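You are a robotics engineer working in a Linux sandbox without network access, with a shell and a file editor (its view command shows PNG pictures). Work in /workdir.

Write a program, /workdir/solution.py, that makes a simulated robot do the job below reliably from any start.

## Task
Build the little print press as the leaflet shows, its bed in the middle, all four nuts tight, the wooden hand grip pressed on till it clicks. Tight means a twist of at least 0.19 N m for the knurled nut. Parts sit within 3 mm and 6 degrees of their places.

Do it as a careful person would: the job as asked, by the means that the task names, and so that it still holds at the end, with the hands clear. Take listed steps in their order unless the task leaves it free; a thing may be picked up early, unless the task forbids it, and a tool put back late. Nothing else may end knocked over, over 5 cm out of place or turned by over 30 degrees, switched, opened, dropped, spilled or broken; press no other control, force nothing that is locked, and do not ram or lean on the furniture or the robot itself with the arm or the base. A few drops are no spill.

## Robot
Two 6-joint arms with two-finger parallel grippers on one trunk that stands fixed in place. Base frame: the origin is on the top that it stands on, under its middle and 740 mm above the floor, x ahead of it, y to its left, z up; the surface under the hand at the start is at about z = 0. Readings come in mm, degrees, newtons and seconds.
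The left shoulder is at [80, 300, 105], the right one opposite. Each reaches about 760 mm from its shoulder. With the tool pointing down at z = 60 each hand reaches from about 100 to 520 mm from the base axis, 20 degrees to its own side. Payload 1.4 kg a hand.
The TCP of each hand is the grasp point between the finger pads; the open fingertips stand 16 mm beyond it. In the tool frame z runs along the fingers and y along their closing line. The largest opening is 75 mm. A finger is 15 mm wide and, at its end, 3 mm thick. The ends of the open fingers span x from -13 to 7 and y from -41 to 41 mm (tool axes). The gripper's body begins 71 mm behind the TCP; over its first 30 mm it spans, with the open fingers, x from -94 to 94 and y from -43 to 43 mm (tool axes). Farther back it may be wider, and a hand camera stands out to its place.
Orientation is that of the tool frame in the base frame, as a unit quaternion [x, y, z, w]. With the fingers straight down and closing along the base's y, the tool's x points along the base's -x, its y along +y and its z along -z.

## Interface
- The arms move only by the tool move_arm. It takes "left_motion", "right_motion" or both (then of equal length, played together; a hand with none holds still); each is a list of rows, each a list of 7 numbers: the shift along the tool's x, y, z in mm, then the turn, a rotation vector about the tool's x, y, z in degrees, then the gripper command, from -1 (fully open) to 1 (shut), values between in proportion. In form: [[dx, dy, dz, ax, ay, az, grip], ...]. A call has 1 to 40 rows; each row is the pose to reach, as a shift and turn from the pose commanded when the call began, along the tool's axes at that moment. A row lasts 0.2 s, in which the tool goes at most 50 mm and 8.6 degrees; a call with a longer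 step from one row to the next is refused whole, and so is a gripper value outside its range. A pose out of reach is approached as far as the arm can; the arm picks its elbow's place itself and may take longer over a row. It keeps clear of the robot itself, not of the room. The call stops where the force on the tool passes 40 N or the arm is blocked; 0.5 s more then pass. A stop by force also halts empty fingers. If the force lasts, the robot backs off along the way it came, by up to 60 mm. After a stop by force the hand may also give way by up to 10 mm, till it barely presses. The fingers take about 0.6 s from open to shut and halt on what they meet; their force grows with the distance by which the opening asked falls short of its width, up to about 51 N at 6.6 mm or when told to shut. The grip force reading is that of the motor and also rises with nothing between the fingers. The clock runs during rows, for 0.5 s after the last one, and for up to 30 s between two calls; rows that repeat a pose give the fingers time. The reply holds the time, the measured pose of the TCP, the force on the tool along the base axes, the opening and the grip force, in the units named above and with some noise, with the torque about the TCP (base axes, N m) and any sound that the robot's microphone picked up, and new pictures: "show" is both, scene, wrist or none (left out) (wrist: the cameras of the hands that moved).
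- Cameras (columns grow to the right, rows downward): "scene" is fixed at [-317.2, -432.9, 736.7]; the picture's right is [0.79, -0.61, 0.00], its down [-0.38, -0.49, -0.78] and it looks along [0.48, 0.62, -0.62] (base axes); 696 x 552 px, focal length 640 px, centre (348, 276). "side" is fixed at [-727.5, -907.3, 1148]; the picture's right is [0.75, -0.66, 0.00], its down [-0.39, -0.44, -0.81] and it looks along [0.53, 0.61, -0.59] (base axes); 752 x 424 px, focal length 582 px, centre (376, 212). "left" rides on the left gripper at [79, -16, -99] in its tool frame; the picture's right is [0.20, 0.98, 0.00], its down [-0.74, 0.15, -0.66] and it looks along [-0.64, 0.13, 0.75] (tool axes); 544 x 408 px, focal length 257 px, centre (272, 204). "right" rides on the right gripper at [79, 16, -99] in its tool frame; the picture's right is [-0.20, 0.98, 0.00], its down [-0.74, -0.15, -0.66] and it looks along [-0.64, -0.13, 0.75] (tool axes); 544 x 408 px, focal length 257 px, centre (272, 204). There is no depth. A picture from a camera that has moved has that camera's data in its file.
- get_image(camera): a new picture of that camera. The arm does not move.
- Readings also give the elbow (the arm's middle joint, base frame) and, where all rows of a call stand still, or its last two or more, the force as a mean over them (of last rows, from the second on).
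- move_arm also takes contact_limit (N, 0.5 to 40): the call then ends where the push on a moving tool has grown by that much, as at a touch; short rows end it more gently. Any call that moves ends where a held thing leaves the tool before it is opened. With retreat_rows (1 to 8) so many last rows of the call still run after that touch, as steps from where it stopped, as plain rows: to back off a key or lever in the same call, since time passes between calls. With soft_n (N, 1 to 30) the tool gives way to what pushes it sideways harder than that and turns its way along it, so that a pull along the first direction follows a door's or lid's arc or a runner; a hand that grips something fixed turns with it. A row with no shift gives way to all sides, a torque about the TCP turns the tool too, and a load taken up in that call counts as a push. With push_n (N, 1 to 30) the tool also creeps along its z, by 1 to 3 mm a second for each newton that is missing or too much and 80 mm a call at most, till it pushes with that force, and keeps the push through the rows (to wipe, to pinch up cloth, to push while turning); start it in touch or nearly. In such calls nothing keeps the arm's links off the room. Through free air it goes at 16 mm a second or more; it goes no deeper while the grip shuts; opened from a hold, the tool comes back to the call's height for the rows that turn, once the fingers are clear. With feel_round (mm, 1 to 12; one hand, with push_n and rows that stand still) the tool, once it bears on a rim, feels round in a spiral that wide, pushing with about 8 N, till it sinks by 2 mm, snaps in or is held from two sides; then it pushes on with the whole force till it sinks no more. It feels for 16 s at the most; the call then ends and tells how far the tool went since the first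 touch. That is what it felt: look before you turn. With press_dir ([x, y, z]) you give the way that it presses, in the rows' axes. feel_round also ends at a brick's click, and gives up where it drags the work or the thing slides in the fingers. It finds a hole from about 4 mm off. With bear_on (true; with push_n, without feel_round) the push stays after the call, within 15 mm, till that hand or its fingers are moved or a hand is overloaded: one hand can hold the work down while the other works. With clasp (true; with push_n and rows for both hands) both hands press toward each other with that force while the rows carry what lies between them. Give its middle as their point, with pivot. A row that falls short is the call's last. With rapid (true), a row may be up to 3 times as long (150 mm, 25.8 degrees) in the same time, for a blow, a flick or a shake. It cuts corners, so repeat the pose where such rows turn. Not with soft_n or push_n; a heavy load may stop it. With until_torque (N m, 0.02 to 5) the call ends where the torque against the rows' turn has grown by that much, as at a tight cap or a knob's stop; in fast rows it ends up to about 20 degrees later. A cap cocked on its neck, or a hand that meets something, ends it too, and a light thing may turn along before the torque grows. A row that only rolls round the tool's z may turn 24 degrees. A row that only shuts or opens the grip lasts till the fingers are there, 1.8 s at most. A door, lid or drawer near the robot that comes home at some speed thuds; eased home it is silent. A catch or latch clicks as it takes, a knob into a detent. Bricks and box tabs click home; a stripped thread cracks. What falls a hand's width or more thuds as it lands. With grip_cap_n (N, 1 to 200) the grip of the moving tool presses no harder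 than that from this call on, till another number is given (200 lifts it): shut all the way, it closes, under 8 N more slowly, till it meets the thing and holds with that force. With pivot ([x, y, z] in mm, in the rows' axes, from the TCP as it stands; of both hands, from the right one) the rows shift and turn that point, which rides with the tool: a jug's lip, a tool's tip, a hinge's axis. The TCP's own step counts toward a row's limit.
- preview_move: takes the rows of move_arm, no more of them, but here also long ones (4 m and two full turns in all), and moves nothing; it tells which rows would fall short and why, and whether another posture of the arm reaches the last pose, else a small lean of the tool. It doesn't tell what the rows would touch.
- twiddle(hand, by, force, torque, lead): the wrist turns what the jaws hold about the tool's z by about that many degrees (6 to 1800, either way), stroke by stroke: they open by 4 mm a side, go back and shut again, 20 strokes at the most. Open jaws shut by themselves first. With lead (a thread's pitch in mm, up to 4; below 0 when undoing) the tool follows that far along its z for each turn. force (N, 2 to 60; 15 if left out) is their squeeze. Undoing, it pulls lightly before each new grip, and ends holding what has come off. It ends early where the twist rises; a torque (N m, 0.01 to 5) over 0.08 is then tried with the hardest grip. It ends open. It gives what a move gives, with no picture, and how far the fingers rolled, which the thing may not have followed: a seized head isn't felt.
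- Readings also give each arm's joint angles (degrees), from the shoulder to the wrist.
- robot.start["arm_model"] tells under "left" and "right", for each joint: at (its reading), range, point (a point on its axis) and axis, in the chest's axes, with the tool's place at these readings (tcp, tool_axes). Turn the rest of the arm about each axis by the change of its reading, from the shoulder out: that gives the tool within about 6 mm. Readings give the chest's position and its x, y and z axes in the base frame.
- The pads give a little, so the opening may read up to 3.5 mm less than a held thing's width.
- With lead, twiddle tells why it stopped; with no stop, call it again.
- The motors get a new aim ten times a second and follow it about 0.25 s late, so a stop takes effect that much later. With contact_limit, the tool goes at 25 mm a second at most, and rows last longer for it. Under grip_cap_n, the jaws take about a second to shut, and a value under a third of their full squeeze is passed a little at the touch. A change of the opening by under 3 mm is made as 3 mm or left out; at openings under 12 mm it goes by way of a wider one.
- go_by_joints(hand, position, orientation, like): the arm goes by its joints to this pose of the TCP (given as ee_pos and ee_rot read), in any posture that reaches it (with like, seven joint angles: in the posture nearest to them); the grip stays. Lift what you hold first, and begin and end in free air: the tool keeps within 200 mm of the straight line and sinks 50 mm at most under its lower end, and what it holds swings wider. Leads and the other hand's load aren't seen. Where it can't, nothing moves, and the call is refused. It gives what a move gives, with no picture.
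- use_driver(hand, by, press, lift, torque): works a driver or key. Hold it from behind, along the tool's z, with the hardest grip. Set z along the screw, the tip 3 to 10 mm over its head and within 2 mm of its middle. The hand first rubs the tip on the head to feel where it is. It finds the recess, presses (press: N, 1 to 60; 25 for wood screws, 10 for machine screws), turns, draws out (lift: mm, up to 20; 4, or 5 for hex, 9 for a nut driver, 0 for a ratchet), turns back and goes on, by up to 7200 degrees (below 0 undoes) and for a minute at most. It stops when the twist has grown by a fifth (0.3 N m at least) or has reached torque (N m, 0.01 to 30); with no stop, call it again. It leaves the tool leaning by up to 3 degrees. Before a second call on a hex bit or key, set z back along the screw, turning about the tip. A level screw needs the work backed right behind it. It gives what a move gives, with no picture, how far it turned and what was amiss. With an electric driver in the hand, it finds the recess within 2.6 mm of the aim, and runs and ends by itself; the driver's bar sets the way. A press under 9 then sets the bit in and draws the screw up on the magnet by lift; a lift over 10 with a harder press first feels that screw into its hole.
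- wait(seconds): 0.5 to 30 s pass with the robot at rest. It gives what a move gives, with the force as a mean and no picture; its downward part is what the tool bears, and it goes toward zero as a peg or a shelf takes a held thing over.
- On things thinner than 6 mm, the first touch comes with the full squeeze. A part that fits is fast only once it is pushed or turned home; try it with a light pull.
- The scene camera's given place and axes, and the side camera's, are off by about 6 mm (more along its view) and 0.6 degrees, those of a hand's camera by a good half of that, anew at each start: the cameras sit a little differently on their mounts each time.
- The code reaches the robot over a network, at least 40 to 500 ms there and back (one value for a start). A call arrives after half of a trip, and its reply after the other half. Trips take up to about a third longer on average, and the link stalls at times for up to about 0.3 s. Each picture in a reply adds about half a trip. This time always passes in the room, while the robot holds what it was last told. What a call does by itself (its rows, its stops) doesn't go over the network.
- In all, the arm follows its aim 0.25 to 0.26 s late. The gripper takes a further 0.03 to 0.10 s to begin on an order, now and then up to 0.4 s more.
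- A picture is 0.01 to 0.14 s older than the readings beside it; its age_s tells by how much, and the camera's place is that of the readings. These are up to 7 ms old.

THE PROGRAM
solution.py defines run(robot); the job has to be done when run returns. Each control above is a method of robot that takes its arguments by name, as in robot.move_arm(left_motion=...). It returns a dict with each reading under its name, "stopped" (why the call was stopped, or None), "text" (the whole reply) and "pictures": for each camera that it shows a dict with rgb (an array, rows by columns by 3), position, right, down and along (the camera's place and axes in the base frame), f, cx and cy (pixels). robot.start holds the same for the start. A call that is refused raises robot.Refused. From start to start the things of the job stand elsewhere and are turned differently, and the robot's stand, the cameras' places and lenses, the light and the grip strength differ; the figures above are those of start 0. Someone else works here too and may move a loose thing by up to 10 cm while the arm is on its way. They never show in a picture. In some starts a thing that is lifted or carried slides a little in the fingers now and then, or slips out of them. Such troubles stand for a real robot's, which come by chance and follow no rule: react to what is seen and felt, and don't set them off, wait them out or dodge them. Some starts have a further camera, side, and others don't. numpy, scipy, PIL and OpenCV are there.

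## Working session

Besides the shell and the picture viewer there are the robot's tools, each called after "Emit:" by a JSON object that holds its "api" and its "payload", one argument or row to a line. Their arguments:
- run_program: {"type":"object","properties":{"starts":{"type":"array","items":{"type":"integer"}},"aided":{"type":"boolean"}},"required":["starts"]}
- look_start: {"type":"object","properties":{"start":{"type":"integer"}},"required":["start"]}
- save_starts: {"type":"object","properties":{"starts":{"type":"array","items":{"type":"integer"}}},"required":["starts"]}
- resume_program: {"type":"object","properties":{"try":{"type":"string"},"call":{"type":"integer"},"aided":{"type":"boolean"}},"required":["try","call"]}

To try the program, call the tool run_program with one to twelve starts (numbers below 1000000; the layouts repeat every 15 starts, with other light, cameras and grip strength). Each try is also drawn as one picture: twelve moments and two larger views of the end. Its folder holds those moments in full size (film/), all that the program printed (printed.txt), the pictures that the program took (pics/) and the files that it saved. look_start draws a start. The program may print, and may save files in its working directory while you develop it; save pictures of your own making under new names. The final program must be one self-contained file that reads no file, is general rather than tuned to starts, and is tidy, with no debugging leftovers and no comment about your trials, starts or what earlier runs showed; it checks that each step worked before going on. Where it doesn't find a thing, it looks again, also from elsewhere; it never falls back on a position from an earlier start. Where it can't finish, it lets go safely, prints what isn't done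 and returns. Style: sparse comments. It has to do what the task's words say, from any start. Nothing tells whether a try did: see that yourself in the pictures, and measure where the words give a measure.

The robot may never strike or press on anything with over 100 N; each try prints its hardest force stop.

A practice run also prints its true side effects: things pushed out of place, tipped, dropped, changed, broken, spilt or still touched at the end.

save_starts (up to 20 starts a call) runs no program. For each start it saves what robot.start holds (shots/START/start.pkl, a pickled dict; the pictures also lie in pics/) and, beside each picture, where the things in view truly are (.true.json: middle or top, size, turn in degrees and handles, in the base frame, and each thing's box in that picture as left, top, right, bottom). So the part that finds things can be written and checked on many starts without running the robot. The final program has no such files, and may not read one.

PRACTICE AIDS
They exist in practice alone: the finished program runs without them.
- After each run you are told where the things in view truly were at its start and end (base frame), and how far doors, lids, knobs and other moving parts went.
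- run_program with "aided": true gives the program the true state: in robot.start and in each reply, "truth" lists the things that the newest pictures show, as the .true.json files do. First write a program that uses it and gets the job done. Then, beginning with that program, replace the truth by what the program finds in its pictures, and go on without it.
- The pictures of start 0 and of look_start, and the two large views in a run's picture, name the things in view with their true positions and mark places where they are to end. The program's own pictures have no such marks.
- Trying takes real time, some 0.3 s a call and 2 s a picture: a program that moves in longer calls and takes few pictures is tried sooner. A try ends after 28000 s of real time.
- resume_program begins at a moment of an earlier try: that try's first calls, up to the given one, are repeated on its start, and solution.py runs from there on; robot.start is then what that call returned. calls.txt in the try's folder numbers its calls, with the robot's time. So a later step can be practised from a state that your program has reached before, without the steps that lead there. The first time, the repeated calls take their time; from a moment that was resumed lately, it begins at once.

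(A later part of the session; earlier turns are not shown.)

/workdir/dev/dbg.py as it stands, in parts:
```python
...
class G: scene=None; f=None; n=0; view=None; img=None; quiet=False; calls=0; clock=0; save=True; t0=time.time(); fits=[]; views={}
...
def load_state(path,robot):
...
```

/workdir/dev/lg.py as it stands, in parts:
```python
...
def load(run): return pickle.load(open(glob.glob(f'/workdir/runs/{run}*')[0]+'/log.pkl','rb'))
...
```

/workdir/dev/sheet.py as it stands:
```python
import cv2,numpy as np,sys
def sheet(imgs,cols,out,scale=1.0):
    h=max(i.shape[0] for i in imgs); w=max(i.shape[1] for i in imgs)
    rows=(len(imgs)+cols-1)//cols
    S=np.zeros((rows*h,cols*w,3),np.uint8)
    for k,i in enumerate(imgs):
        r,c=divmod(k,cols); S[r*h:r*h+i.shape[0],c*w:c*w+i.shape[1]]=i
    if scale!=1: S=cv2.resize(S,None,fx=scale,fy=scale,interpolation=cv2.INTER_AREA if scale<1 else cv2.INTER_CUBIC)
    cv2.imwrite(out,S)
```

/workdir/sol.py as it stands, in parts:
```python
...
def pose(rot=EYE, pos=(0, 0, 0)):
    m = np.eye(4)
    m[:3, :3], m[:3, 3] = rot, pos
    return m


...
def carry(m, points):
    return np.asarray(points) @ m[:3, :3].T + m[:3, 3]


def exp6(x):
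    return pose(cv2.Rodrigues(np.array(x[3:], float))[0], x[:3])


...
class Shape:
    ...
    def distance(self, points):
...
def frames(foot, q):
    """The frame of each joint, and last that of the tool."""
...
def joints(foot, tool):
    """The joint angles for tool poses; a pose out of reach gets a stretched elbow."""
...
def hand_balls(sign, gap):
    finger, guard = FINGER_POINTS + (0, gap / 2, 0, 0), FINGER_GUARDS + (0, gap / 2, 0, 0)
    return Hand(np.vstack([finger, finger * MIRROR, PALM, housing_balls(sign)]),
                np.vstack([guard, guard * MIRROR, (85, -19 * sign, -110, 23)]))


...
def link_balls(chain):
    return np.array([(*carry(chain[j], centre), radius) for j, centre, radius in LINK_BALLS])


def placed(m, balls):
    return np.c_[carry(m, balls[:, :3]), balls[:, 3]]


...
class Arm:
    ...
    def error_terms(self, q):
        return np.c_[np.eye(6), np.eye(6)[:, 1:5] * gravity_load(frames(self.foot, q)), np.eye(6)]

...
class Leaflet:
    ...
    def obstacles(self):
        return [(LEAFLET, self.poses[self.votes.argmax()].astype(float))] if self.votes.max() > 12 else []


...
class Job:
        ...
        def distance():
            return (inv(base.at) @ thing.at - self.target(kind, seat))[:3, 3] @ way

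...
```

```bash
cd /workdir; sed -n 301,600p src/h_job.py
```

```text
            first = max(goal - 1.5, kind.entry - 7)
            arm.line(tool(first, nudge), 2, contact_limit=5, free=False)
            note("peck", kind.name, "miss", miss, "dist", distance(), "aim", first, arm.force)  #D
            arm.check_hold()
            if distance() < max(first + 3, 2.6):
                for _ in range(3):
                    if distance() > goal + 8:
                        arm.line(tool(goal + 5), 5, contact_limit=8, free=False)
                if goal - 0.5 < distance() < goal + 8:
                    arm.line(tool(goal - 1.5), 2, contact_limit=4, free=False)
                self.sight(arm)
                note("down", kind.name, distance(), self.offset(thing, seat), arm.force, self.tilt(thing))  #D
                # A part that is well within its guides slides the last bit by itself.
                limits = np.where(np.abs(way) > 0.5, slack, 2.5 if kind.entry < 10 or kind.rolls and kind is not WHEEL else 6)
                if np.all(self.offset(thing, shift(*(way * goal)) @ seat) < limits) and (kind is not LINO or self.tilt(thing) < 2):
                    return
        raise Trouble(f"the {kind.name} does not go onto its guides")

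    def deliver(self, arm, seat, put):
        """Put the held part on its guides and let go."""
        scene, thing, kind = self.scene, arm.load, arm.load.kind
        way, rise = way_in(kind, seat)
        try:
            self.insert(arm, seat @ put)
        except Trouble as trouble:
            away = (inv(scene.base.at) @ thing.at - seat)[:3, 3]
            if np.linalg.norm(away - way * (away @ way)) > 12 or away @ way > rise + 10:
                raise
            if arm.gap > 3:
                arm.line(shift(*scene.base.at[:3, :3] @ way * (rise - away @ way)) @ arm.at, 6)
                raise
            print(f"Trouble: {trouble}.")
            scene.fallen.add(kind)
        self.let_go(arm, scene.base, shift(*way * STOPS.get(kind, (0.0,))[0]) @ self.target(kind, seat))
        thing.seat, thing.sure = seat, True
        arm.line(arm.at @ shift(z=-50) if kind is WHEEL else shift(z=rise - STOPS.get(kind, (0.0,))[0]) @ arm.at, 10)
        arm.fingers(OPEN if kind is not NUT else NUT.width + 12)
        if kind is NUT and kind not in scene.fallen:
            return
        view = scene.look(arm)
        self.find_base(arm, view)
        if kind in BEARERS:
            self.follow(arm, view, BEARERS[kind], 0.7)
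        thing.sure = scene.measure(arm, view, thing, spread(1.5, 1), spread(5, 5), least=0.5)
        note("inspect", kind.name, thing.sure, log6(inv(self.target(kind, seat)) @ thing.local)[:3], self.offset(thing, seat), self.tilt(thing))  #D
        if not thing.sure:
            scene.fallen.add(kind)
            self.survey.start_over()

    def finish(self, thing):
        """Complete the step for a part that is on its guides. Tells False where it sits badly."""
        kind, seat, off = thing.kind, thing.seat, self.offset(thing, thing.seat)
        if kind is NUT:
            self.fasten(thing, seat)
        elif kind is WHEEL:
            self.clamp(thing, seat)
        elif np.any(off > (2.6, 2.6, 3)) or kind is LINO and self.tilt(thing) > 1.5:
            return False
        thing.local = flat(*thing.local[:2, 3], seat[2, 3], heading(thing.local)) if kind in (BED, BRASS, TALL, YOKE) else self.target(kind, seat)
        thing.done = True
        if kind is BRASS:
            self.seats[WHEEL] = [other for other in WHEEL.seats if other[0, 0] * seat[0, 0] > 0]
        return True

    def fasten(self, nut, seat):
        """Run a nut down with a light grip that slips when it seats, then tighten it."""
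        scene, wide, squeeze = self.scene, NUT.width + 12, 1.6
        arm, tools = longest_stroke(scene, nut)
        angle = 10 * (len(tools) - 1)
        note("stroke", arm.side, angle, np.degrees(np.arccos(-tools[0][2, 2])))  #D

        def at(tool, z=0.0):
            return shift(*nut.at[:3, 3] + z * UP) @ tool

        def sweep(opening, poses, free):
            arm.opening = opening
            reads = [arm.as_read(joints(arm.foot, tool)) for tool in poses]
            arm.play([arm.sent] + reads[:-1:2] + reads[-1:], 45, 22, free, rapid=True)

        def height():
            view = scene.look(arm)
            self.find_base(arm, view)
            if not scene.measure(arm, view, nut, spread((0.1, 0.1, 2), 0.1), least=0.4):
                nut.sure = False
                raise Trouble("the nut is not on its post")
            return nut.local[2, 3] - seat[2, 3]

        arm.opening = wide
        self.travel(arm, joints(arm.foot, at(tools[0], 18)))
        left = height()
        arm.line(at(tools[0]))
        arm.settle(at(tools[0]), 1, tries=2)
        for _ in range(16):
            before, seated = left, left < 0.3
            for _ in range(0 if seated else int(np.ceil(400 / angle))):
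                sweep(NUT.width - squeeze, [at(tool, -1.2 * i / len(tools)) for i, tool in enumerate(tools)], False)
                seated = arm.moment[2] > 0.17
                note("S", arm.gap, arm.force, arm.moment)  #D
                nut.local = shift(z=-LEAD * angle / 360 * (not seated)) @ nut.local
                sweep(wide, [at(tool) for tool in tools[::-1]], True)
                if seated:
                    break
            left = height()
            note("left", left, seated)  #D
            if (seated or left < 0.3) and self.tighten(arm, at(tools[0]), nut, angle):
                arm.line(shift(z=25) @ arm.at)
                if height() > 2.5:
                    raise Trouble("a nut is stuck on its thread")
                return
            squeeze = min(4.0, squeeze + 0.5 * (before - left < 0.4))
        raise Trouble("a nut does not run down")

    def tighten(self, arm, tool, nut, limit):
        """Turn a nut in small steps with a full grip. Tells whether it came tight within the limit."""
        arm.settle(tool, 1, tries=2)
        idle = max(0.0, arm.moment[2])
        arm.fingers(0)
        centre, start, angle, twists = shift(*carry(arm.read @ inv(arm.at), nut.at[:3, 3])), arm.sent, 0.0, [0.0]

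        def tight():
            return sum(twists[-2:]) / 2 >= TIGHT or sum(twists[-6:]) / 6 >= 0.8 * TIGHT

        while angle < limit and not tight():
            angle += np.clip((TIGHT - twists[-1]) / 0.03, 2.5, 6 + len(twists))
            arm.play([centre @ turn(2, -angle) @ inv(centre) @ start], free=False)
            twists.append(arm.moment[2] - idle)
        note("T", idle, angle, np.array(twists))  #D
        # Let the wrist unwind before the fingers open.
        arm.play([centre @ turn(2, 2.5 - angle) @ inv(centre) @ start], free=False)
        arm.fingers(NUT.width + 12)
        if angle >= limit:
            arm.line(tool, 20, 8)
        return tight()

    def clamp(self, wheel, seat):
        """Squeeze the wheel home against the yoke, so that the loose base is not pushed."""
        scene = self.scene
        for _, arm, grip in clamps(scene, seat)[:4]:
            def tool(distance):
                return scene.base.at @ seat @ grip @ shift(z=-distance)

            arm.opening = CLAMP
            self.travel(arm, joints(arm.foot, tool(40)))
            self.find_base(arm, scene.look(arm))
            arm.settle(tool(25), 1, tries=2)
            arm.line(tool(0), 4, contact_limit=6)
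            arm.settle(tool(0), 0.8, tries=3)
            arm.heard = ""
            for force in (12, 30, 200):
                arm.fingers(0, grip_cap_n=force)
                note("squeeze", force, arm.gap)  #D
            arm.fingers(CLAMP)
            arm.line(tool(50))
            view = scene.look(arm)
            self.find_base(arm, view)
            seen = scene.measure(arm, view, wheel, spread((2, 0.3, 0.3), 1), least=0.4)
            left = (inv(seat) @ wheel.local)[0, 3]
            note("wheel", seen, left)  #D
            if "snap" in arm.heard or "click" in arm.heard:
                return
        raise Trouble("the hand grip does not click home")

    def centre_bed(self):
        """Check that the bed is in the middle, and slide it there by one end if it is not."""
        scene, bed = self.scene, self.scene.of(BED)[0]

        def astray():
            view = scene.look(arm)
            self.find_base(arm, view)
            if not self.follow(arm, view, BED, 2.5, 12):
                raise Trouble("the bed cannot be made out")
            scene.of(LINO)[0].local = self.target(LINO, LINO.seats[0])
            note("BED", bed.local[1, 3], arm.force)  #D
            return bed.local[1, 3]

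        for _ in range(5):
            reaches = [on_table(arm, BED_ENDS, bed.at, scene.room(arm, [bed], parked=True), opening=63) for arm in scene.arms]
            move = best_move([(reach, reach) for reach in reaches])
            if move is None:
                raise Trouble("no way to the bed's ends")
            arm = move.source.arm
            arm.opening = OPEN
            self.travel(arm, joints(arm.foot, bed.at @ move.take @ move.grip @ shift(z=-STANDOFF)))
            off = astray()
            if abs(off) < 1.7:
                return
            self.grasp(move.source, bed, move.take @ move.grip)
            try:
                for _ in range(6):
                    if abs(off) > 0.7:
                        arm.play([shift(*-off * scene.base.at[:3, 1]) @ arm.sent], 2, free=False, contact_limit=8)
                        off = astray()
            finally:
                arm.fingers(move.source.opening)
                arm.line(arm.at @ shift(z=-STANDOFF))
        raise Trouble("the bed does not stay in the middle")

    # -- the order of things

    def advance(self, kind):
        """Do the next thing that brings a part of this kind nearer to its seat."""
        scene = self.scene

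        def waiting():
            return [thing for thing in scene.of(kind) if thing.sure and not thing.done]

        self.explore(lambda: waiting() and scene.base and scene.base.sure, 12)
        if not (waiting() and scene.base and scene.base.sure):
            scene.fallen.add(kind)
            self.survey.start_over()
            raise Trouble(f"no {BASE.name if waiting() else kind.name} found")
        placed = [thing for thing in waiting() if thing.parent]
        if placed and self.finish(placed[0]):
            return
        if kind is BRASS and len(self.seats[kind]) > 1 and not placed:
            self.seats[kind] = axle_sides(scene)
        seats = [seat for seat in self.seats[kind] if not any(thing.done and thing.seat is seat for thing in scene.of(kind))]
        upright = placed or [thing for thing in waiting() if thing.kind is kind]
        choices = [upright] * bool(upright) + [[thing] for thing in waiting() if thing.kind is not kind]
        for things, pinch in itertools.product(choices, range(3)):
            goals = seat_goals(scene, things, seats, pinch) if things is upright else turn_goals(scene, things[0], things[0].kind)
            move = plan(scene, things, goals, pinch)
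            if move:
                note("PLAN", kind.name, move.source.arm.side, "cost", move.cost, "from", move.source.at[:3, 3], "to", move.goal.at[:3, 3], "grip", move.grip[:3, 3], np.degrees(np.arccos(-move.grip[2, 2])) * np.sign(-move.grip[2, 0]), move.goal.seat is not None, pinch, move.source.kind.flips)  #D
                return self.carry_out(move)
        for thing in waiting():
            thing.sure = False
        self.survey.start_over()
        raise Trouble(f"no way to take the {kind.name} to its place")

    def persist(self, step, enough, troubles):
        """Repeat a step till it is done, clearing up after each trouble."""
        for _ in range(5 * troubles):
            if enough():
                return True
            note_state(self)  #D
            try:
                step()
            except Trouble as trouble:
                print(f"Trouble: {trouble}.")
                note("TROUBLE", trouble)  #D
                for arm in self.scene.arms:
                    if arm.load:
                        self.empty(arm)
                troubles -= 1
                if not troubles:
                    break
        return enough()

    def build(self):
        """Follow the leaflet. Returns what is not done."""
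        for step, kind in enumerate(PARTS):
            # The nuts are gone over a second time, since one may ease as its neighbour is tightened.
            for _ in range(2 if kind is NUT else 1):
                for thing in self.scene.of(kind):
                    thing.done = False
                if not self.persist(lambda: self.advance(kind), lambda: sum(t.done for t in self.scene.of(kind)) == kind.count, 7 + 2 * kind.count):
                    return [kind.name for kind in PARTS[step:]]
        for _ in range(3):
            try:
                self.centre_bed()
                return []
            except Trouble as trouble:
                print(f"Trouble: {trouble}.")
        return ["bed in the middle"]


def run(robot):
    job = Job(robot)
    left = [kind.name for kind in PARTS]
    try:
        job.start()
        left = job.build()
        for arm in job.scene.arms:
            job.park(arm)
    except Trouble as trouble:
        print(f"Trouble: {trouble}.")
    print("Not done: " + ", ".join(left) if left else "The press is built.")
```

```bash
cd /workdir; ls runs | tail -12; ls runs/033_start73 | head -20; ls runs/033_start73/film; cat dev/vs.py; cat dev/dbg.py; cat dev/exp.py
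```

```text
030_start62
030_start63
030_start66
030_start67
031_start60
032_start60
033_start68
033_start69
033_start70
033_start71
033_start72
033_start73
calls.txt
film
film.png
fits.pkl
log.pkl
out.txt
pics
printed.txt
solution.py
states
views
00_0s.png
01_48s.png
02_140s.png
03_219s.png
04_420s.png
05_643s.png
06_881s.png
07_1083s.png
08_1482s.png
09_1831s.png
10_2380s.png
11_2552s.png
import sys,cv2; sys.path.insert(0,'/workdir/dev')
from sheet import sheet
import glob
run=glob.glob(f'/workdir/runs/{sys.argv[1]}*')[0]; ns=sys.argv[2].split(','); sc=float(sys.argv[3]) if len(sys.argv)>3 else .6
ims=[]
for n in ns:
    im=cv2.imread(f'{run}/views/{int(n):03d}.jpg'); cv2.putText(im,n,(5,30),0,1,(0,255,0),2)
    if len(sys.argv)>4:
        a,b,c,d=map(int,sys.argv[4].split(',')); im=im[b:d,a:c]
    ims.append(im)
sheet(ims,min(len(ims),2 if len(ims)<5 else 3),'/workdir/v/a.png',sc)
import numpy as np, cv2, os, time, pickle
np.set_printoptions(precision=2,suppress=True,linewidth=200)
class G: scene=None; f=None; n=0; view=None; img=None; quiet=False; calls=0; clock=0; save=True; t0=time.time(); fits=[]; views={}
def fmt(a):
    if isinstance(a,(float,np.floating)): return '%.2f'%a
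    return str(a)
def note(*a):
    if G.quiet: return
    if G.f is None: G.f=open('out.txt','w')
    G.f.write('[%d %.0f] '%(G.calls,G.clock)+' '.join(fmt(x) for x in a)+'\n'); G.f.flush()
def flush():
    if G.img is not None and G.save:
        os.makedirs('views',exist_ok=True); cv2.imwrite('views/%03d.jpg'%G.n,G.img[::-1,::-1],[1,92]); G.img=None
def note_view(view,arm):
    flush(); G.n+=1; G.view=view; G.views[G.n]=dict(camera=view.camera.copy(),free=np.packbits(view.free),tool=arm.at,side=arm.side,gap=arm.gap,call=len(G.spy.L)-1)
    im=(255*(view.rgb[:,:,::-1]/255.)**.8).astype('u1'); G.img=cv2.resize(im,None,fx=2,fy=2,interpolation=cv2.INTER_CUBIC)
    note('view',G.n,arm.side,'tcp',arm.at[:3,3],'gap',arm.gap,'q',arm.read_q.round())
def note_fit(tag,kind,fit):
    import sol
    at=fit.view.camera@fit.seen
    G.fits.append((tag,kind.name,fit.quality,fit.colour,fit.share,at)); keep_fit(tag,kind,fit)
    note('  ',tag,kind.name,'q %.2f c %.2f s %.2f'%(fit.quality,fit.colour,fit.share),at[:3,3].round(1),'yaw %.1f'%sol.heading(at),'far %.0f'%np.linalg.norm(fit.seen[:3,3]))
    if G.img is not None and (tag!='anew' or fit.quality>.55):
        col=(0,255,0) if fit.quality>.62 else (255,0,255)
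        for q in sol.Outline(fit.view,fit.shape,fit.seen,fit.others).uv: cv2.circle(G.img,tuple(np.int32(np.round(((q+.5)*2-.5)*16))),9,col,-1,cv2.LINE_AA,4)
class Spy:
    def __init__(s,robot): G.spy=s; s.r=robot; s.start=robot.start; s.Refused=robot.Refused; s.L=[('start',{},robot.start)]
    def __getattr__(s,name):
        def call(**k):
            r=getattr(s.r,name)(**k); G.calls+=1; G.clock=r.get('clock',G.clock); s.L.append((name,k,r))
            snd=[l for l in r['text'].split('\n') if 'sound' in l or 'hear' in l or 'microphone' in l]
            if snd: note('SOUND',snd)
            return r
        return call
    def save(s): flush(); pickle.dump(s.L,open('log.pkl','wb')); pickle.dump((G.views,G.kept),open('fits.pkl','wb'))
def keep_fit(tag,kind,fit):
    import sol
    names={id(k.shape):('shape',k.name) for k in (sol.BASE,)+sol.PARTS}; names.update({id(k.stand):('stand',k.name) for k in sol.PARTS if k.stand})
    held=any(a.load and a.load.kind is kind and sol.apart(a.load.at,fit.view.camera@fit.guess)[0]<12 for a in G.scene.arms) if G.scene else False
    G.kept.append((G.n,tag,kind.name,fit.quality,fit.seen,fit.view.camera.copy(),dict(guess=fit.guess,prior=fit.prior,held=held,own=kind.family is kind,others=[(names.get(id(s)),a) for s,a in fit.others])))
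G.kept=[]
def _consts():
    import sol
    return {k.name:k for k in (sol.BASE,sol.FINGERS)+sol.PARTS}
def note_state(job):
    G.scene=job.scene
    if G.quiet: return
    C=_consts(); ids={id(v):k for k,v in C.items()}; ids[id(job.robot)]='robot'
    class P(pickle.Pickler):
        def persistent_id(s,o): return ids.get(id(o))
    os.makedirs('states',exist_ok=True); lf=job.scene.leaflet; poses,lf.poses=lf.poses,None
    P(open('states/%d.pkl'%G.calls,'wb')).dump(job); lf.poses=poses
def load_state(path,robot):
    import sol
    C=_consts(); C['robot']=robot
    class U(pickle.Unpickler):
        def persistent_load(s,k): return C[k]
    job=U(open(path,'rb')).load(); sc=job.scene; sc.leaflet.poses=sol.Leaflet().poses
    for a in sc.arms: slot=sc.slots[a.side]; a.errors=sc.state[slot[0]:slot[-1]+1]
    G.calls=int(os.path.basename(path)[:-4]); return job
import dbg,sol
from dbg import note
from sol import *
def fresh(spy): sol.run(spy)
def resumed(job):
    note('LEFT',job.build())
    for arm in job.scene.arms: job.park(arm)
```

```bash
cd /workdir; awk -F'[][ ]' '$2>=455 && $2<=520' runs/033_start73/out.txt | cut -c1-220 | grep -v "learn" | head -100
```

```text
[455 738] view 73 left tcp [294.89 214.62  99.28] gap 15.00 q [-19.  -6.  26.  67. -14.  67.]
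[455 738]    measure press base q 0.91 c 0.70 s 0.27 [345.1 236.5  -0.6] yaw 1.6 far 202
[455 738]    measure yoke q 0.93 c 0.74 s 0.30 [294.3 234.7  74.5] yaw -88.3 far 128
[455 738] down yoke -0.03 [0.6  0.23 0.08] [-1.1 -0.3 -1. ] 0.08
[460 745] view 74 left tcp [295.55 214.16 150.39] gap 74.90 q [-20.  -6.  14.  78. -14.  67.]
[460 745]    measure press base q 0.89 c 0.70 s 0.32 [345.4 236.6  -0.2] yaw 1.7 far 246
[460 745]    measure yoke q 0.92 c 0.51 s 0.49 [294.4 234.2  74.2] yaw 91.6 far 170
[460 745] inspect yoke True [-0.84 -0.28 -0.17] [0.84 0.32 0.26] 0.43
[460 745] PLAN yoke left cost 5.37 from [543.94 488.78  -0.02] to [397.96 238.26  73.73] grip [-11.75   0.    28.64] 22.00 True 1 0
[464 754] view 75 left tcp [513.3  502.92  73.65] gap 74.90 q [ 25.  39. -25.  60. -17.  69.]
[464 754]    measure yoke q 0.86 c 0.90 s 1.00 [543.4 489.2  -1.8] yaw 134.4 far 197
[472 764] GRIP yoke gap 15.40 off [-0.52  0.82 -0.72]
[477 770] view 76 left tcp [447.93 255.64 159.55] gap 15.40 q [ -5.  15. -10.  73. -19.  84.]
[477 770]    measure press base q 0.64 c 0.50 s 0.26 [339.8 235.2   0.4] yaw 1.4 far 266
[477 770]    measure yoke q 0.90 c 0.84 s 0.55 [457.4 246.6 130.5] yaw -86.3 far 152
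[480 775] view 77 left tcp [433.81 254.08 153.33] gap 15.40 q [ -3.   8.   2.  66. -23.  88.]
[480 775]    measure press base q 0.71 c 0.51 s 0.29 [339.4 236.3   0.1] yaw 1.7 far 252
[480 775]    measure yoke q 0.96 c 0.79 s 0.54 [445.3 242.7 125.8] yaw -88.5 far 151
[481 778]   stop left stopped in row 5 (left hand): the arm was blocked (hand on something outside); the commanded pose is now the measured one [ 0.6  0.  -0.9] ['left hand out of reach, approached as far as the arm can:
[483 782]   stop left None [12.9  6.1  3.7] ['left hand out of reach, approached as far as the arm can: row 4 (row 4: joint 4 at its end (1 is at the shoulder); short by 12.0 mm and 3.0 degrees)']
[484 783]   stop left None [13.5  3.6  5.3] ['left hand out of reach, approached as far as the arm can: row 1 (row 1: joint 4 at its end (1 is at the shoulder); short by 9.0 mm and 4.0 degrees)']
[485 784]   stop left None [12.1  4.1  4.8] ['left hand out of reach, approached as far as the arm can: row 1 (row 1: joint 4 at its end (1 is at the shoulder); short by 9.0 mm and 4.0 degrees)']
[486 785]   stop left stopped in row 3 (left hand): the force on the tool changed by as much as was asked; the commanded pose now lies on the row's line, as far along as the tool got [0.3 1.2 0. ] ['left hand out of reac
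[486 785] peck yoke miss 45.56 dist 48.44 aim 27.50 [0.3 1.2 0. ]
[489 788] view 78 left tcp [442.25 256.03 144.94] gap 15.00 q [ -0.  15.  -6.  73. -29.  91.]
[489 788]    measure press base q 0.73 c 0.30 s 0.26 [343.2 236.4  -0.2] yaw 1.6 far 247
[489 788]    measure yoke q 0.90 c 0.85 s 0.52 [448.1 243.8 116.2] yaw -90.0 far 150
[490 791]   stop left None [12.9  0.4 -1. ] ['left hand out of reach, approached as far as the arm can: row 4 (row 4: joint 4 at its end (1 is at the shoulder); short by 10.0 mm and 3.0 degrees)']
[491 792]   stop left None [11.9 -0.4  0. ] ['left hand out of reach, approached as far as the arm can: row 1 (row 1: joint 4 at its end (1 is at the shoulder); short by 8.0 mm and 4.0 degrees)']
[492 793]   stop left None [13.9  2.2  0.8] ['left hand out of reach, approached as far as the arm can: row 1 (row 1: joint 4 at its end (1 is at the shoulder); short by 8.0 mm and 4.0 degrees)']
[493 794]   stop left None [13.5  2.5  2.3] ['left hand out of reach, approached as far as the arm can: row 1 (row 1: joint 4 at its end (1 is at the shoulder); short by 8.0 mm and 4.0 degrees)']
[494 795]   stop left None [13.5  3.3  3.6] ['left hand out of reach, approached as far as the arm can: row 1 (row 1: joint 4 at its end (1 is at the shoulder); short by 8.0 mm and 4.0 degrees)']
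[495 796]   stop left None [13.9  4.6  4.9] ['left hand out of reach, approached as far as the arm can: row 3 (row 3: joint 4 at its end (1 is at the shoulder); short by 3.0 mm and 2.0 degrees)']
[495 796] peck yoke miss 41.46 dist 41.25 aim 27.50 [13.9  4.6  4.9]
[495 796] TROUBLE the yoke has slid in the fingers
[497 799]   stop left None [15.2  3.3 -0.7] ['left hand out of reach, approached as far as the arm can: row 5 (row 5: joint 4 at its end (1 is at the shoulder); short by 12.0 mm and 3.0 degrees)']
[497 799] no way left False [ -2.92  10.21  -0.25  65.83 -30.27  85.  ] [-60.3  -11.5   41.    40.07  28.53 -54.16]
[499 800]   stop left None [13.2  3.9 -3.6] ['left hand out of reach, approached as far as the arm can: row 1 (row 1: joint 4 at its end (1 is at the shoulder); short by 7.0 mm and 1.0 degrees)']
[501 802]   stop left None [13.1 -0.2 -4.5] ['left hand out of reach, approached as far as the arm can: row 2 (row 2: joint 4 at its end (1 is at the shoulder); short by 17.0 mm and 3.0 degrees)']
[501 802] no way left False [ -3.75  10.27  -1.43  66.34 -29.17  83.14] [-60.3  -11.5   41.    40.07  28.53 -54.16]
[507 811] view 79 left tcp [137.05  61.94 144.95] gap 15.00 q [-69.  -9.  18.  75.  10. -73.]
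[507 811]    measure yoke q 0.94 c 0.75 s 0.50 [136.6  60.6 112.6] yaw 2.2 far 148
[510 818]   stop left stopped in row 2 (left hand): the force on the tool changed by as much as was asked; the commanded pose now lies on the row's line, as far along as the tool got [-0.4 -0.1  0.1] []
[513 823] PLAN yoke left cost 3.34 from [240.68  87.56   0.  ] to [396.51 238.15  73.99] grip [19.41  0.   24.9 ] 15.00 True 0 0
[517 827] view 80 left tcp [241.93  88.09  93.1 ] gap 74.20 q [-49.  -1.  23.  60.  12. -49.]
[517 827]    measure yoke q 0.90 c 0.98 s 1.00 [242.1  87.6   0.6] yaw -179.5 far 195
```

```bash
cd /workdir; python dev/vs.py 033_start73 76,77,78,79 0.6; python - <<'E'
import pickle
L=pickle.load(open('runs/033_start73/log.pkl','rb'))
for i in range(474,503):
    n,k,r=L[i]
    print(i,n,r.get('left_ee_pos'),r.get('left_joint angles'),r.get('left_force'),r.get('left_moment'))
print(L[481][2]['text'])
E
```

```text
474 preview_move None None None None
475 move_arm [441.2, 257.1, 156.3] [4.5, 15.1, 0.0, 80.1, 73.1, 71.0, -83.7] [8.2, 2.0, -2.8] [0.06, -0.84, 0.24]
476 wait [441.1, 257.0, 156.4] [4.5, 15.1, 0.0, 80.0, 73.1, 71.0, -83.7] [7.9, 1.2, -1.8] [0.12, -0.81, 0.25]
477 get_image None None None None
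478 move_arm [425.5, 254.6, 149.3] [3.2, 7.8, 0.0, 91.6, 66.0, 66.9, -88.2] [12.8, 1.5, -0.3] [0.29, -1.44, 0.44]
479 wait [425.2, 254.5, 149.2] [3.2, 7.8, 0.0, 91.5, 66.1, 66.8, -88.2] [11.9, 2.2, -0.6] [0.08, -1.43, 0.43]
480 get_image None None None None
481 move_arm [432.2, 256.7, 150.1] [1.9, 5.3, 0.0, 95.6, 60.9, 64.7, -91.3] [0.6, 0.0, -0.9] [0.05, -0.02, 0.06]
482 move_arm [432.4, 255.8, 141.0] [0.4, 14.5, 0.0, 84.9, 72.3, 61.2, -90.8] [7.5, 3.4, 5.8] [-0.17, -0.87, 0.5]
483 move_arm [423.8, 254.2, 142.3] [0.6, 10.1, 0.0, 90.5, 68.6, 61.1, -91.1] [12.9, 6.1, 3.7] [-0.47, -1.35, 0.64]
484 move_arm [423.0, 254.3, 141.7] [0.6, 9.9, 0.0, 90.9, 68.3, 61.0, -91.3] [13.5, 3.6, 5.3] [-0.26, -1.35, 0.6]
485 move_arm [422.3, 254.0, 142.0] [0.6, 9.5, 0.0, 91.4, 68.0, 61.0, -91.2] [12.1, 4.1, 4.8] [-0.38, -1.36, 0.52]
486 move_arm [434.4, 255.8, 144.5] [0.7, 9.4, 0.0, 91.4, 65.1, 61.8, -91.6] [0.3, 1.2, 0.0] [0.03, -0.03, 0.06]
487 move_arm [432.3, 256.3, 141.6] [0.4, 14.9, 0.0, 84.2, 73.2, 61.3, -91.4] [9.0, -2.3, -1.2] [0.28, -1.0, 0.5]
488 wait [432.3, 256.2, 141.6] [0.4, 14.9, 0.0, 84.2, 73.2, 61.3, -91.4] [7.4, 0.2, -2.4] [0.2, -1.03, 0.5]
489 get_image None None None None
490 move_arm [421.4, 256.2, 140.7] [-1.2, 10.4, 0.0, 90.9, 69.5, 57.8, -93.6] [12.9, 0.4, -1.0] [0.3, -1.38, 0.66]
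491 move_arm [421.4, 256.0, 140.3] [-1.2, 10.5, 0.0, 90.9, 69.6, 57.8, -93.6] [11.9, -0.4, 0.0] [0.17, -1.36, 0.58]
492 move_arm [421.0, 255.8, 140.3] [-1.2, 10.4, 0.0, 91.0, 69.5, 57.7, -93.6] [13.9, 2.2, 0.8] [-0.05, -1.37, 0.63]
493 move_arm [420.4, 255.7, 139.7] [-1.3, 10.3, 0.0, 91.4, 69.3, 57.4, -93.6] [13.5, 2.5, 2.3] [0.0, -1.33, 0.63]
494 move_arm [419.9, 255.4, 139.5] [-1.3, 10.1, 0.0, 91.7, 69.0, 57.3, -93.5] [13.5, 3.3, 3.6] [-0.11, -1.3, 0.59]
495 move_arm [419.0, 254.2, 138.6] [-1.2, 9.7, 0.0, 92.3, 68.5, 57.1, -92.9] [13.9, 4.6, 4.9] [-0.21, -1.44, 0.57]
496 preview_move None None None None
497 move_arm [420.5, 235.6, 144.0] [2.9, 9.7, 0.0, 91.0, 66.9, 59.8, -84.3] [15.2, 3.3, -0.7] [-0.14, -1.64, 0.43]
498 preview_move None None None None
499 move_arm [421.1, 233.7, 145.3] [3.3, 9.9, 0.0, 90.4, 67.2, 60.0, -83.8] [13.2, 3.9, -3.6] [0.05, -1.63, 0.37]
500 preview_move None None None None
501 move_arm [421.0, 233.4, 148.3] [3.7, 9.7, 0.0, 89.8, 67.4, 60.8, -82.4] [13.1, -0.2, -4.5] [0.42, -1.58, 0.33]
502 preview_move None None None None
clock: 778.3
left_ee_pos: [432.2, 256.7, 150.1]
left_ee_rot: [0.723, 0.637, -0.045, 0.262]
left_force: [0.6, 0.0, -0.9]
left_moment: [0.05, -0.02, 0.06]
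left_finger_gap: 15.4
left_grasp_force: 60.1
left_joint angles: [1.9, 5.3, 0.0, 95.6, 60.9, 64.7, -91.3]
left_elbow: [103.9, 298.9, 368.0]
left hand out of reach, approached as far as the arm can: row 5 (row 5: joint 4 at its end (1 is at the shoulder); short by 8.0 mm and 4.0 degrees)
right_ee_pos: [252.7, -320.3, 223.0]
right_ee_rot: [0.075, 0.968, 0.001, 0.238]
right_force: [1.3, 0.0, 0.5]
right_moment: [0.04, -0.01, 0.01]
right_finger_gap: 40.3
right_grasp_force: 0.0
right_joint angles: [-7.7, -27.5, 0.0, 103.6, 76.3, 88.4, 1.6]
right_elbow: [-41.0, -286.0, 339.2]
left joints allow a turn about the tool's z of: [20.0, -220.0]
chest position: [-0.1, 0.0, 105.2]
chest axes: [[1.0, 0.0, 0.0], [0.0, 1.0, 0.0], [0.0, 0.0, 1.0]]
stops so far: 1
stopped in row 5 (left hand): the arm was blocked (hand on something outside); the commanded pose is now the measured one
```

View /workdir/v/a.png

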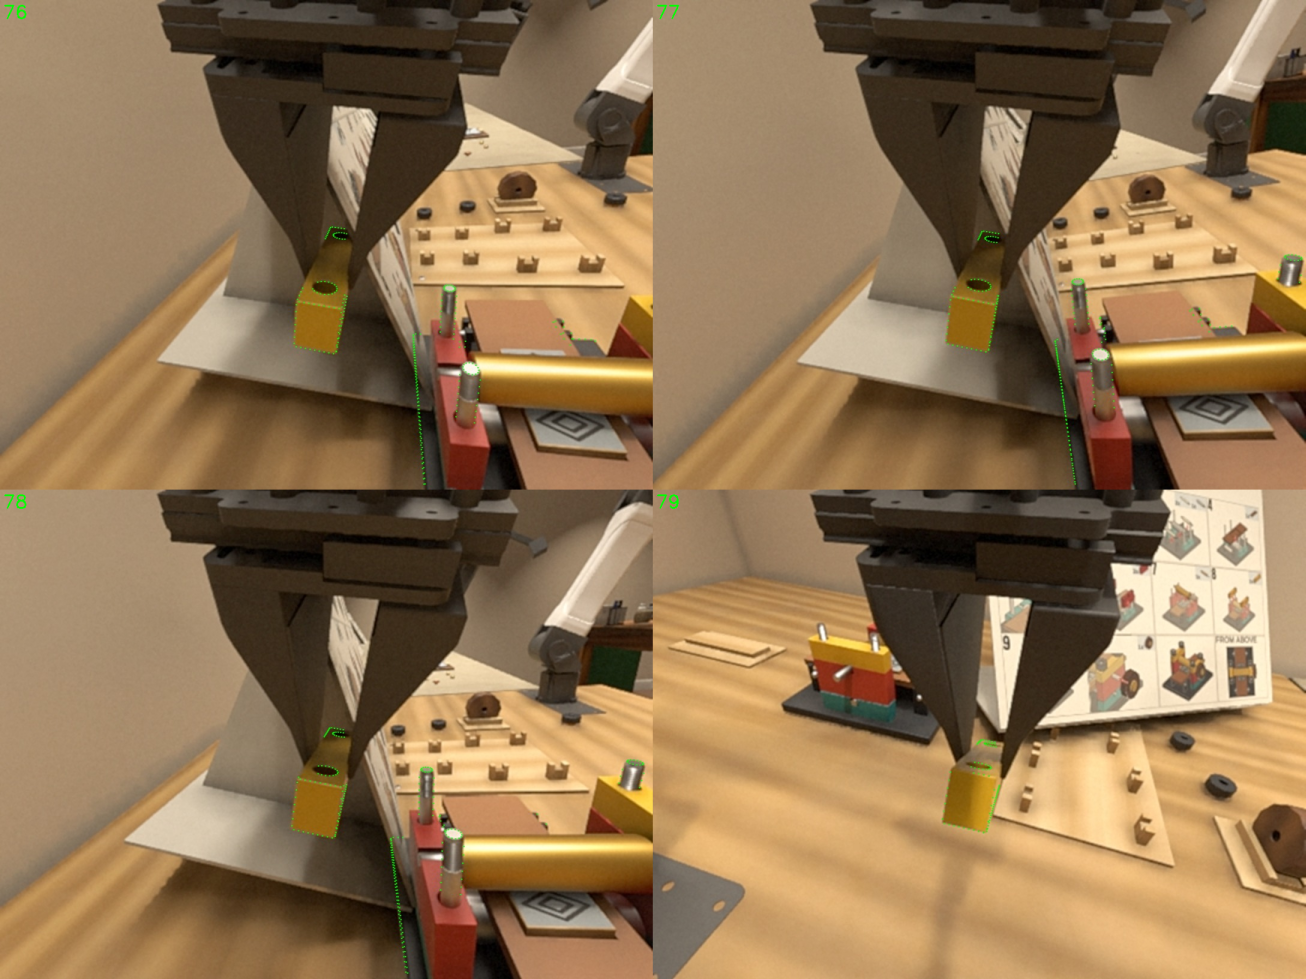

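View /workdir/runs/033_start73/film/05_643s.png

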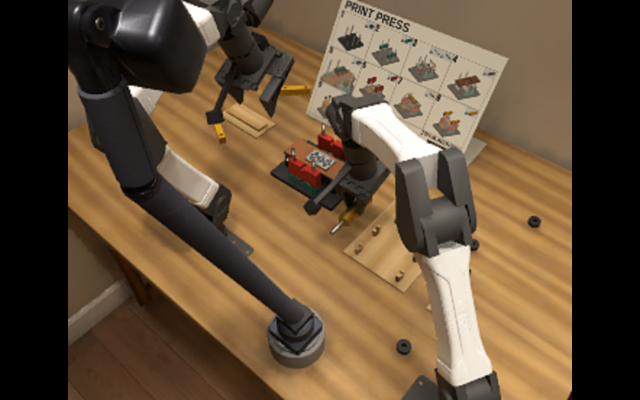

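View /workdir/runs/033_start73/film/06_881s.png

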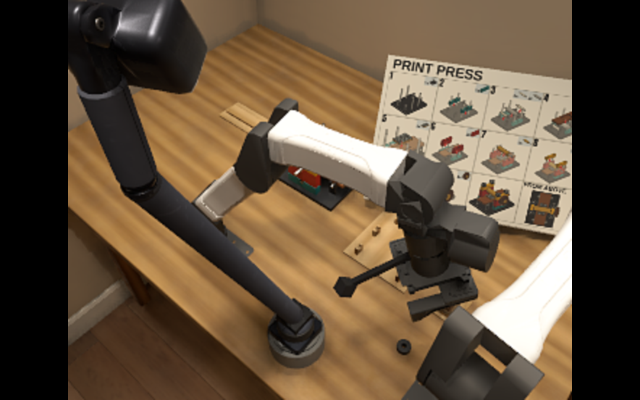

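```bash
cd /workdir; ls runs/033_start73/states | sort -n | tr '\n' ' '; cat > /tmp/t3.py <<'E'
import sys,pickle; sys.path[:0]=['/workdir','/workdir/dev']
import dbg; from sol import *
dbg.G.quiet=True
job=dbg.load_state('/workdir/runs/033_start73/states/460.pkl',None)
sc=job.scene; arm=sc.arms[0]
lf=sc.leaflet; print(lf.obstacles()[0][1].round(2), lf.votes.max())
places=list(itertools.product(range(390, 620, 10), range(-330, 331, 15), range(-24, 25, 4)))
for i in np.argsort(-lf.votes)[:8]: print(places[i], lf.votes[i])
L=pickle.load(open('/workdir/runs/033_start73/log.pkl','rb'))
def rd(r): return pose(Rotation.from_quat(r['left_ee_rot']).as_matrix(), r['left_ee_pos'])
for i in (472,473,474,475):
    n,k,r=L[i]; print(i,n,len(k.get('left_motion',[])), r.get('left_ee_pos'), r.get('left_force'))
sent=rd(L[473][2])
shape,at=lf.obstacles()[0]
for row in L[475][1]['left_motion']:
    m=sent@exp6(np.r_[row[:3],np.radians(row[3:6])]); rq=joints(arm.foot,m); q=rq+arm.error_terms(rq)@arm.errors[:16]
    ch=frames(arm.foot,q); hb=placed(ch[-1],hand_balls(1,15).balls); lb=link_balls(ch)
    d=lambda b:(shape.distance(carry(inv(at),b[:,:3]))-b[:,3])
    print(q.round(),ch[-1][:3,3].round(), 'hand %.0f'%d(hb).min(), hb[d(hb).argmin()].round(), 'links %.0f'%d(lb).min())
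E
python /tmp/t3.py; cat runs/033_start73/printed.txt | head; ls shots/13; python -c "
import json;d=json.load(open('/workdir/shots/13/pics/000_scene.true.json'));print(d if not isinstance(d,dict) else [(t['name'],t['centre']) for t in d['things']])"
```

```text
49.pkl 84.pkl 95.pkl 99.pkl 132.pkl 165.pkl 208.pkl 241.pkl 277.pkl 312.pkl 343.pkl 373.pkl 396.pkl 430.pkl 460.pkl 513.pkl 546.pkl 600.pkl 661.pkl 665.pkl 671.pkl 681.pkl 685.pkl 758.pkl 839.pkl 843.pkl 847.pkl 859.pkl 871.pkl 877.pkl 881.pkl 885.pkl 895.pkl 907.pkl 915.pkl 923.pkl 931.pkl 939.pkl 951.pkl 963.pkl 975.pkl 987.pkl 995.pkl 1003.pkl 1011.pkl 1023.pkl 1031.pkl 1039.pkl 1051.pkl 1063.pkl 1075.pkl 1087.pkl 1099.pkl 1111.pkl 1123.pkl 1135.pkl 1147.pkl 1159.pkl 1167.pkl 1179.pkl 1187.pkl 1195.pkl 1203.pkl 1211.pkl 1219.pkl 1227.pkl 1235.pkl 1247.pkl 1255.pkl 1263.pkl 1271.pkl 1279.pkl 1287.pkl 1295.pkl 1303.pkl 1311.pkl 1319.pkl 1327.pkl 1335.pkl 1347.pkl 1355.pkl 1367.pkl 1375.pkl 1387.pkl 1399.pkl 1411.pkl 1423.pkl 1431.pkl 1443.pkl 1455.pkl 1467.pkl [[  0.87   0.     0.5  500.  ]
 [  0.     1.     0.   195.  ]
 [ -0.5    0.     0.87   0.  ]
 [  0.     0.     0.     1.  ]] 134.86140376329422
(500, 195, 0) 134.86140376329422
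(510, 195, 0) 134.061973631382
(510, 180, 4) 127.22455215454102
(510, 195, 4) 120.99947345256805
(500, 180, 0) 117.89235186576843
(500, 180, 4) 116.34670686721802
(500, 195, 4) 112.40838670730591
(510, 210, 0) 109.22479286789894
472 move_arm 2 [527.3, 493.9, 26.2] [1.1, 0.2, 3.9]
473 move_arm 6 [527.3, 494.0, 57.9] [0.2, -0.5, -2.2]
474 preview_move 21 None None
475 move_arm 12 [441.2, 257.1, 156.3] [8.2, 2.0, -2.8]
[ 23.  43. -30.  60. -17.  69.] [533. 490.  61.] hand 21 [557. 431. 151.   0.] links 78
[ 22.  42. -29.  61. -18.  70.] [530. 474.  67.] hand 15 [567. 427. 160.   0.] links 69
[ 19.  39. -27.  63. -18.  71.] [525. 449.  77.] hand 4 [583. 424. 178.   6.] links 59
[ 16.  36. -25.  66. -19.  72.] [517. 420.  88.] hand 0 [533. 417.  76.   0.] links 56
[ 13.  33. -23.  68. -19.  74.] [504. 387. 100.] hand 17 [520. 384.  88.   0.] links 64
[  9.  30. -20.  71. -20.  76.] [488. 355. 112.] hand 37 [503. 350. 100.   0.] links 79
[  6.  26. -18.  74. -20.  78.] [470. 325. 123.] hand 60 [484. 319. 111.   0.] links 95
[  3.  23. -15.  77. -21.  79.] [450. 299. 133.] hand 82 [460. 303. 116.   0.] links 112
[ -0.  20. -13.  79. -21.  81.] [430. 278. 142.] hand 103 [441. 281. 124.   0.] links 128
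[ -3.  17. -12.  81. -22.  82.] [414. 263. 148.] hand 121 [424. 264. 130.   0.] links 142
[ -4.  16. -11.  83. -22.  83.] [403. 253. 152.] hand 133 [413. 255. 134.   0.] links 151
[ -5.  15. -10.  83. -22.  83.] [398. 250. 154.] hand 137 [409. 251. 136.   0.] links 154
Trouble: the fingers missed the short bearing block.
Trouble: the yoke has slid in the fingers.
Not done: nut, hand grip
pics
start.pkl
[('press base', [339.0, 238.0, 55.0]), ('short bearing block', [191.0, 533.0, 11.0]), ('short bearing block', [170.0, 465.0, 11.0]), ('tall bearing block', [288.0, 667.0, 19.0]), ('tall bearing block', [251.0, 433.0, 19.0]), ('yoke', [536.0, 490.0, 10.0]), ('yoke', [291.0, 526.0, 10.0]), ('plain steel roller', [225.0, -15.0, 22.0]), ('brass drive roller', [285.0, -25.0, 22.0]), ('white guide roller', [340.0, -15.0, 21.0]), ('white guide roller', [404.0, 5.0, 11.0]), ('press bed', [370.0, 516.0, 17.0]), ('lino block', [155.0, 245.0, 4.0]), ('knurled nut', [522.0, -204.0, 8.0]), ('knurled nut', [315.0, -155.0, 8.0]), ('knurled nut', [385.0, -134.0, 8.0])]
```

```bash
cd /workdir; cat >> /tmp/t3.py <<'E'
print([ (t.kind.name,t.at[:2,3].round()) for t in sc.things if t.parent is None])
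E
python /tmp/t3.py | tail -1; grep -n "yoke" runs/033_start71/out.txt | grep -v "learn" | cut -c1-170 | head -50;  python -c "
import json;d=json.load(open('/workdir/shots/11/pics/000_scene.true.json'));print([(t['name'],t['centre'],t.get('turn')) for t in d['things']])"
```

```text
[('nut', array([ 317., -155.])), ('nut', array([ 388., -137.])), ('press base', array([345., 237.])), ('nut', array([ 113., -148.])), ('hand grip', array([ 241., -167.])), ('nut', array([ 523., -209.])), ('yoke', array([544., 489.]))]
17:[11 23]    anew yoke q 0.50 c 0.74 s 1.00 [ 243.7 -141.2   -1.4] yaw 90.9 far 315
21:[11 23]    anew yoke q 0.50 c 0.85 s 0.34 [ 226.1 -137.7    5.6] yaw 89.9 far 308
60:[23 51]    anew yoke q 1.00 c 0.97 s 0.74 [202.1 218.6   0.1] yaw 57.2 far 291
64:[23 51] found yoke [202.14 218.75   0.  ] 57.09 
83:[29 64]    anew yoke q 0.94 c 0.95 s 0.72 [214.2 213.4  -2.6] yaw 55.1 far 453
86:[29 64] found yoke [213.09 211.4   -0.01] 55.20 
178:[101 205]    measure yoke q 0.90 c 0.93 s 0.59 [209.8 215.2   0.5] yaw 55.9 far 213
479:[396 706] TROUBLE no way to take the yoke to its place
481:[400 745]    measure yoke q 0.98 c 0.81 s 1.00 [208.5 219.    0.9] yaw 56.3 far 288
483:[400 745]    anew yoke q 0.92 c 0.96 s 0.36 [114.9 459.5  -4.4] yaw 140.3 far 424
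484:[400 745]    anew yoke q 0.47 c 0.50 s 0.60 [103.  455.1  -6.6] yaw 118.6 far 424
486:[400 745] PLAN yoke left cost 3.07 from [206.3  218.94   0.  ] to [283.57 138.15  74.87] grip [-23.39   0.    20.89] 8.00 True 1 0
488:[404 756]    measure yoke q 0.94 c 0.99 s 1.00 [206.7 218.4   0.1] yaw 56.0 far 201
490:[409 764] GRIP yoke gap 15.10 off [-0.37  0.23  0.32]
494:[414 773]    measure yoke q 0.99 c 0.92 s 0.36 [283.  138.1 126.6] yaw 2.9 far 161
499:[417 777]    measure yoke q 0.97 c 0.87 s 0.36 [284.9 138.  114.8] yaw 2.6 far 161
501:[423 785] peck yoke miss 0.46 dist 28.03 aim 27.50 [ 1.1 -0.9  0.2]
506:[427 790]    measure yoke q 0.92 c 0.83 s 0.30 [282.7 138.7  75.7] yaw 2.6 far 159
508:[427 790] down yoke 0.52 [0.59 0.44 0.84] [-1.7  1.  -1. ] 0.45
512:[432 798]    measure yoke q 0.98 c 0.99 s 0.61 [283.3 138.8  75.3] yaw -177.2 far 198
514:[432 798] inspect yoke True [ 0.19 -0.34  0.24] [0.19 0.39 0.33] 0.40
518:[436 803]    measure yoke q 0.07 c 0.00 s 1.00 [212.3 218.4   0.1] yaw 56.0 far 284
542:[490 898] TROUBLE no yoke found
565:[552 1015] TROUBLE no yoke found
596:[611 1131] TROUBLE no yoke found
623:[675 1258] TROUBLE no yoke found
648:[733 1366] TROUBLE no yoke found
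673:[795 1483] TROUBLE no yoke found
698:[859 1610] TROUBLE no yoke found
721:[923 1736] TROUBLE no yoke found
742:[987 1863] TROUBLE no yoke found
765:[1049 1985] TROUBLE no yoke found
[('press base', [287.0, 86.0, 55.0], None), ('short bearing block', [81.0, 112.0, 11.0], None), ('short bearing block', [154.0, 248.0, 11.0], None), ('tall bearing block', [292.0, 581.0, 19.0], None), ('tall bearing block', [205.0, 448.0, 19.0], None), ('yoke', [208.0, 218.0, 10.0], None), ('yoke', [119.0, 453.0, 10.0], None), ('plain steel roller', [175.0, -115.0, 22.0], None), ('brass drive roller', [235.0, -125.0, 22.0], None), ('white guide roller', [272.0, -124.0, 11.0], None), ('white guide roller', [308.0, -136.0, 11.0], None), ('press bed', [320.0, 410.0, 17.0], None), ('lino block', [313.0, 237.0, 4.0], None), ('knurled nut', [93.0, -134.0, 8.0], None), ('knurled nut', [433.0, -242.0, 8.0], None), ('knurled nut', [405.0, -155.0, 8.0], None)]
```

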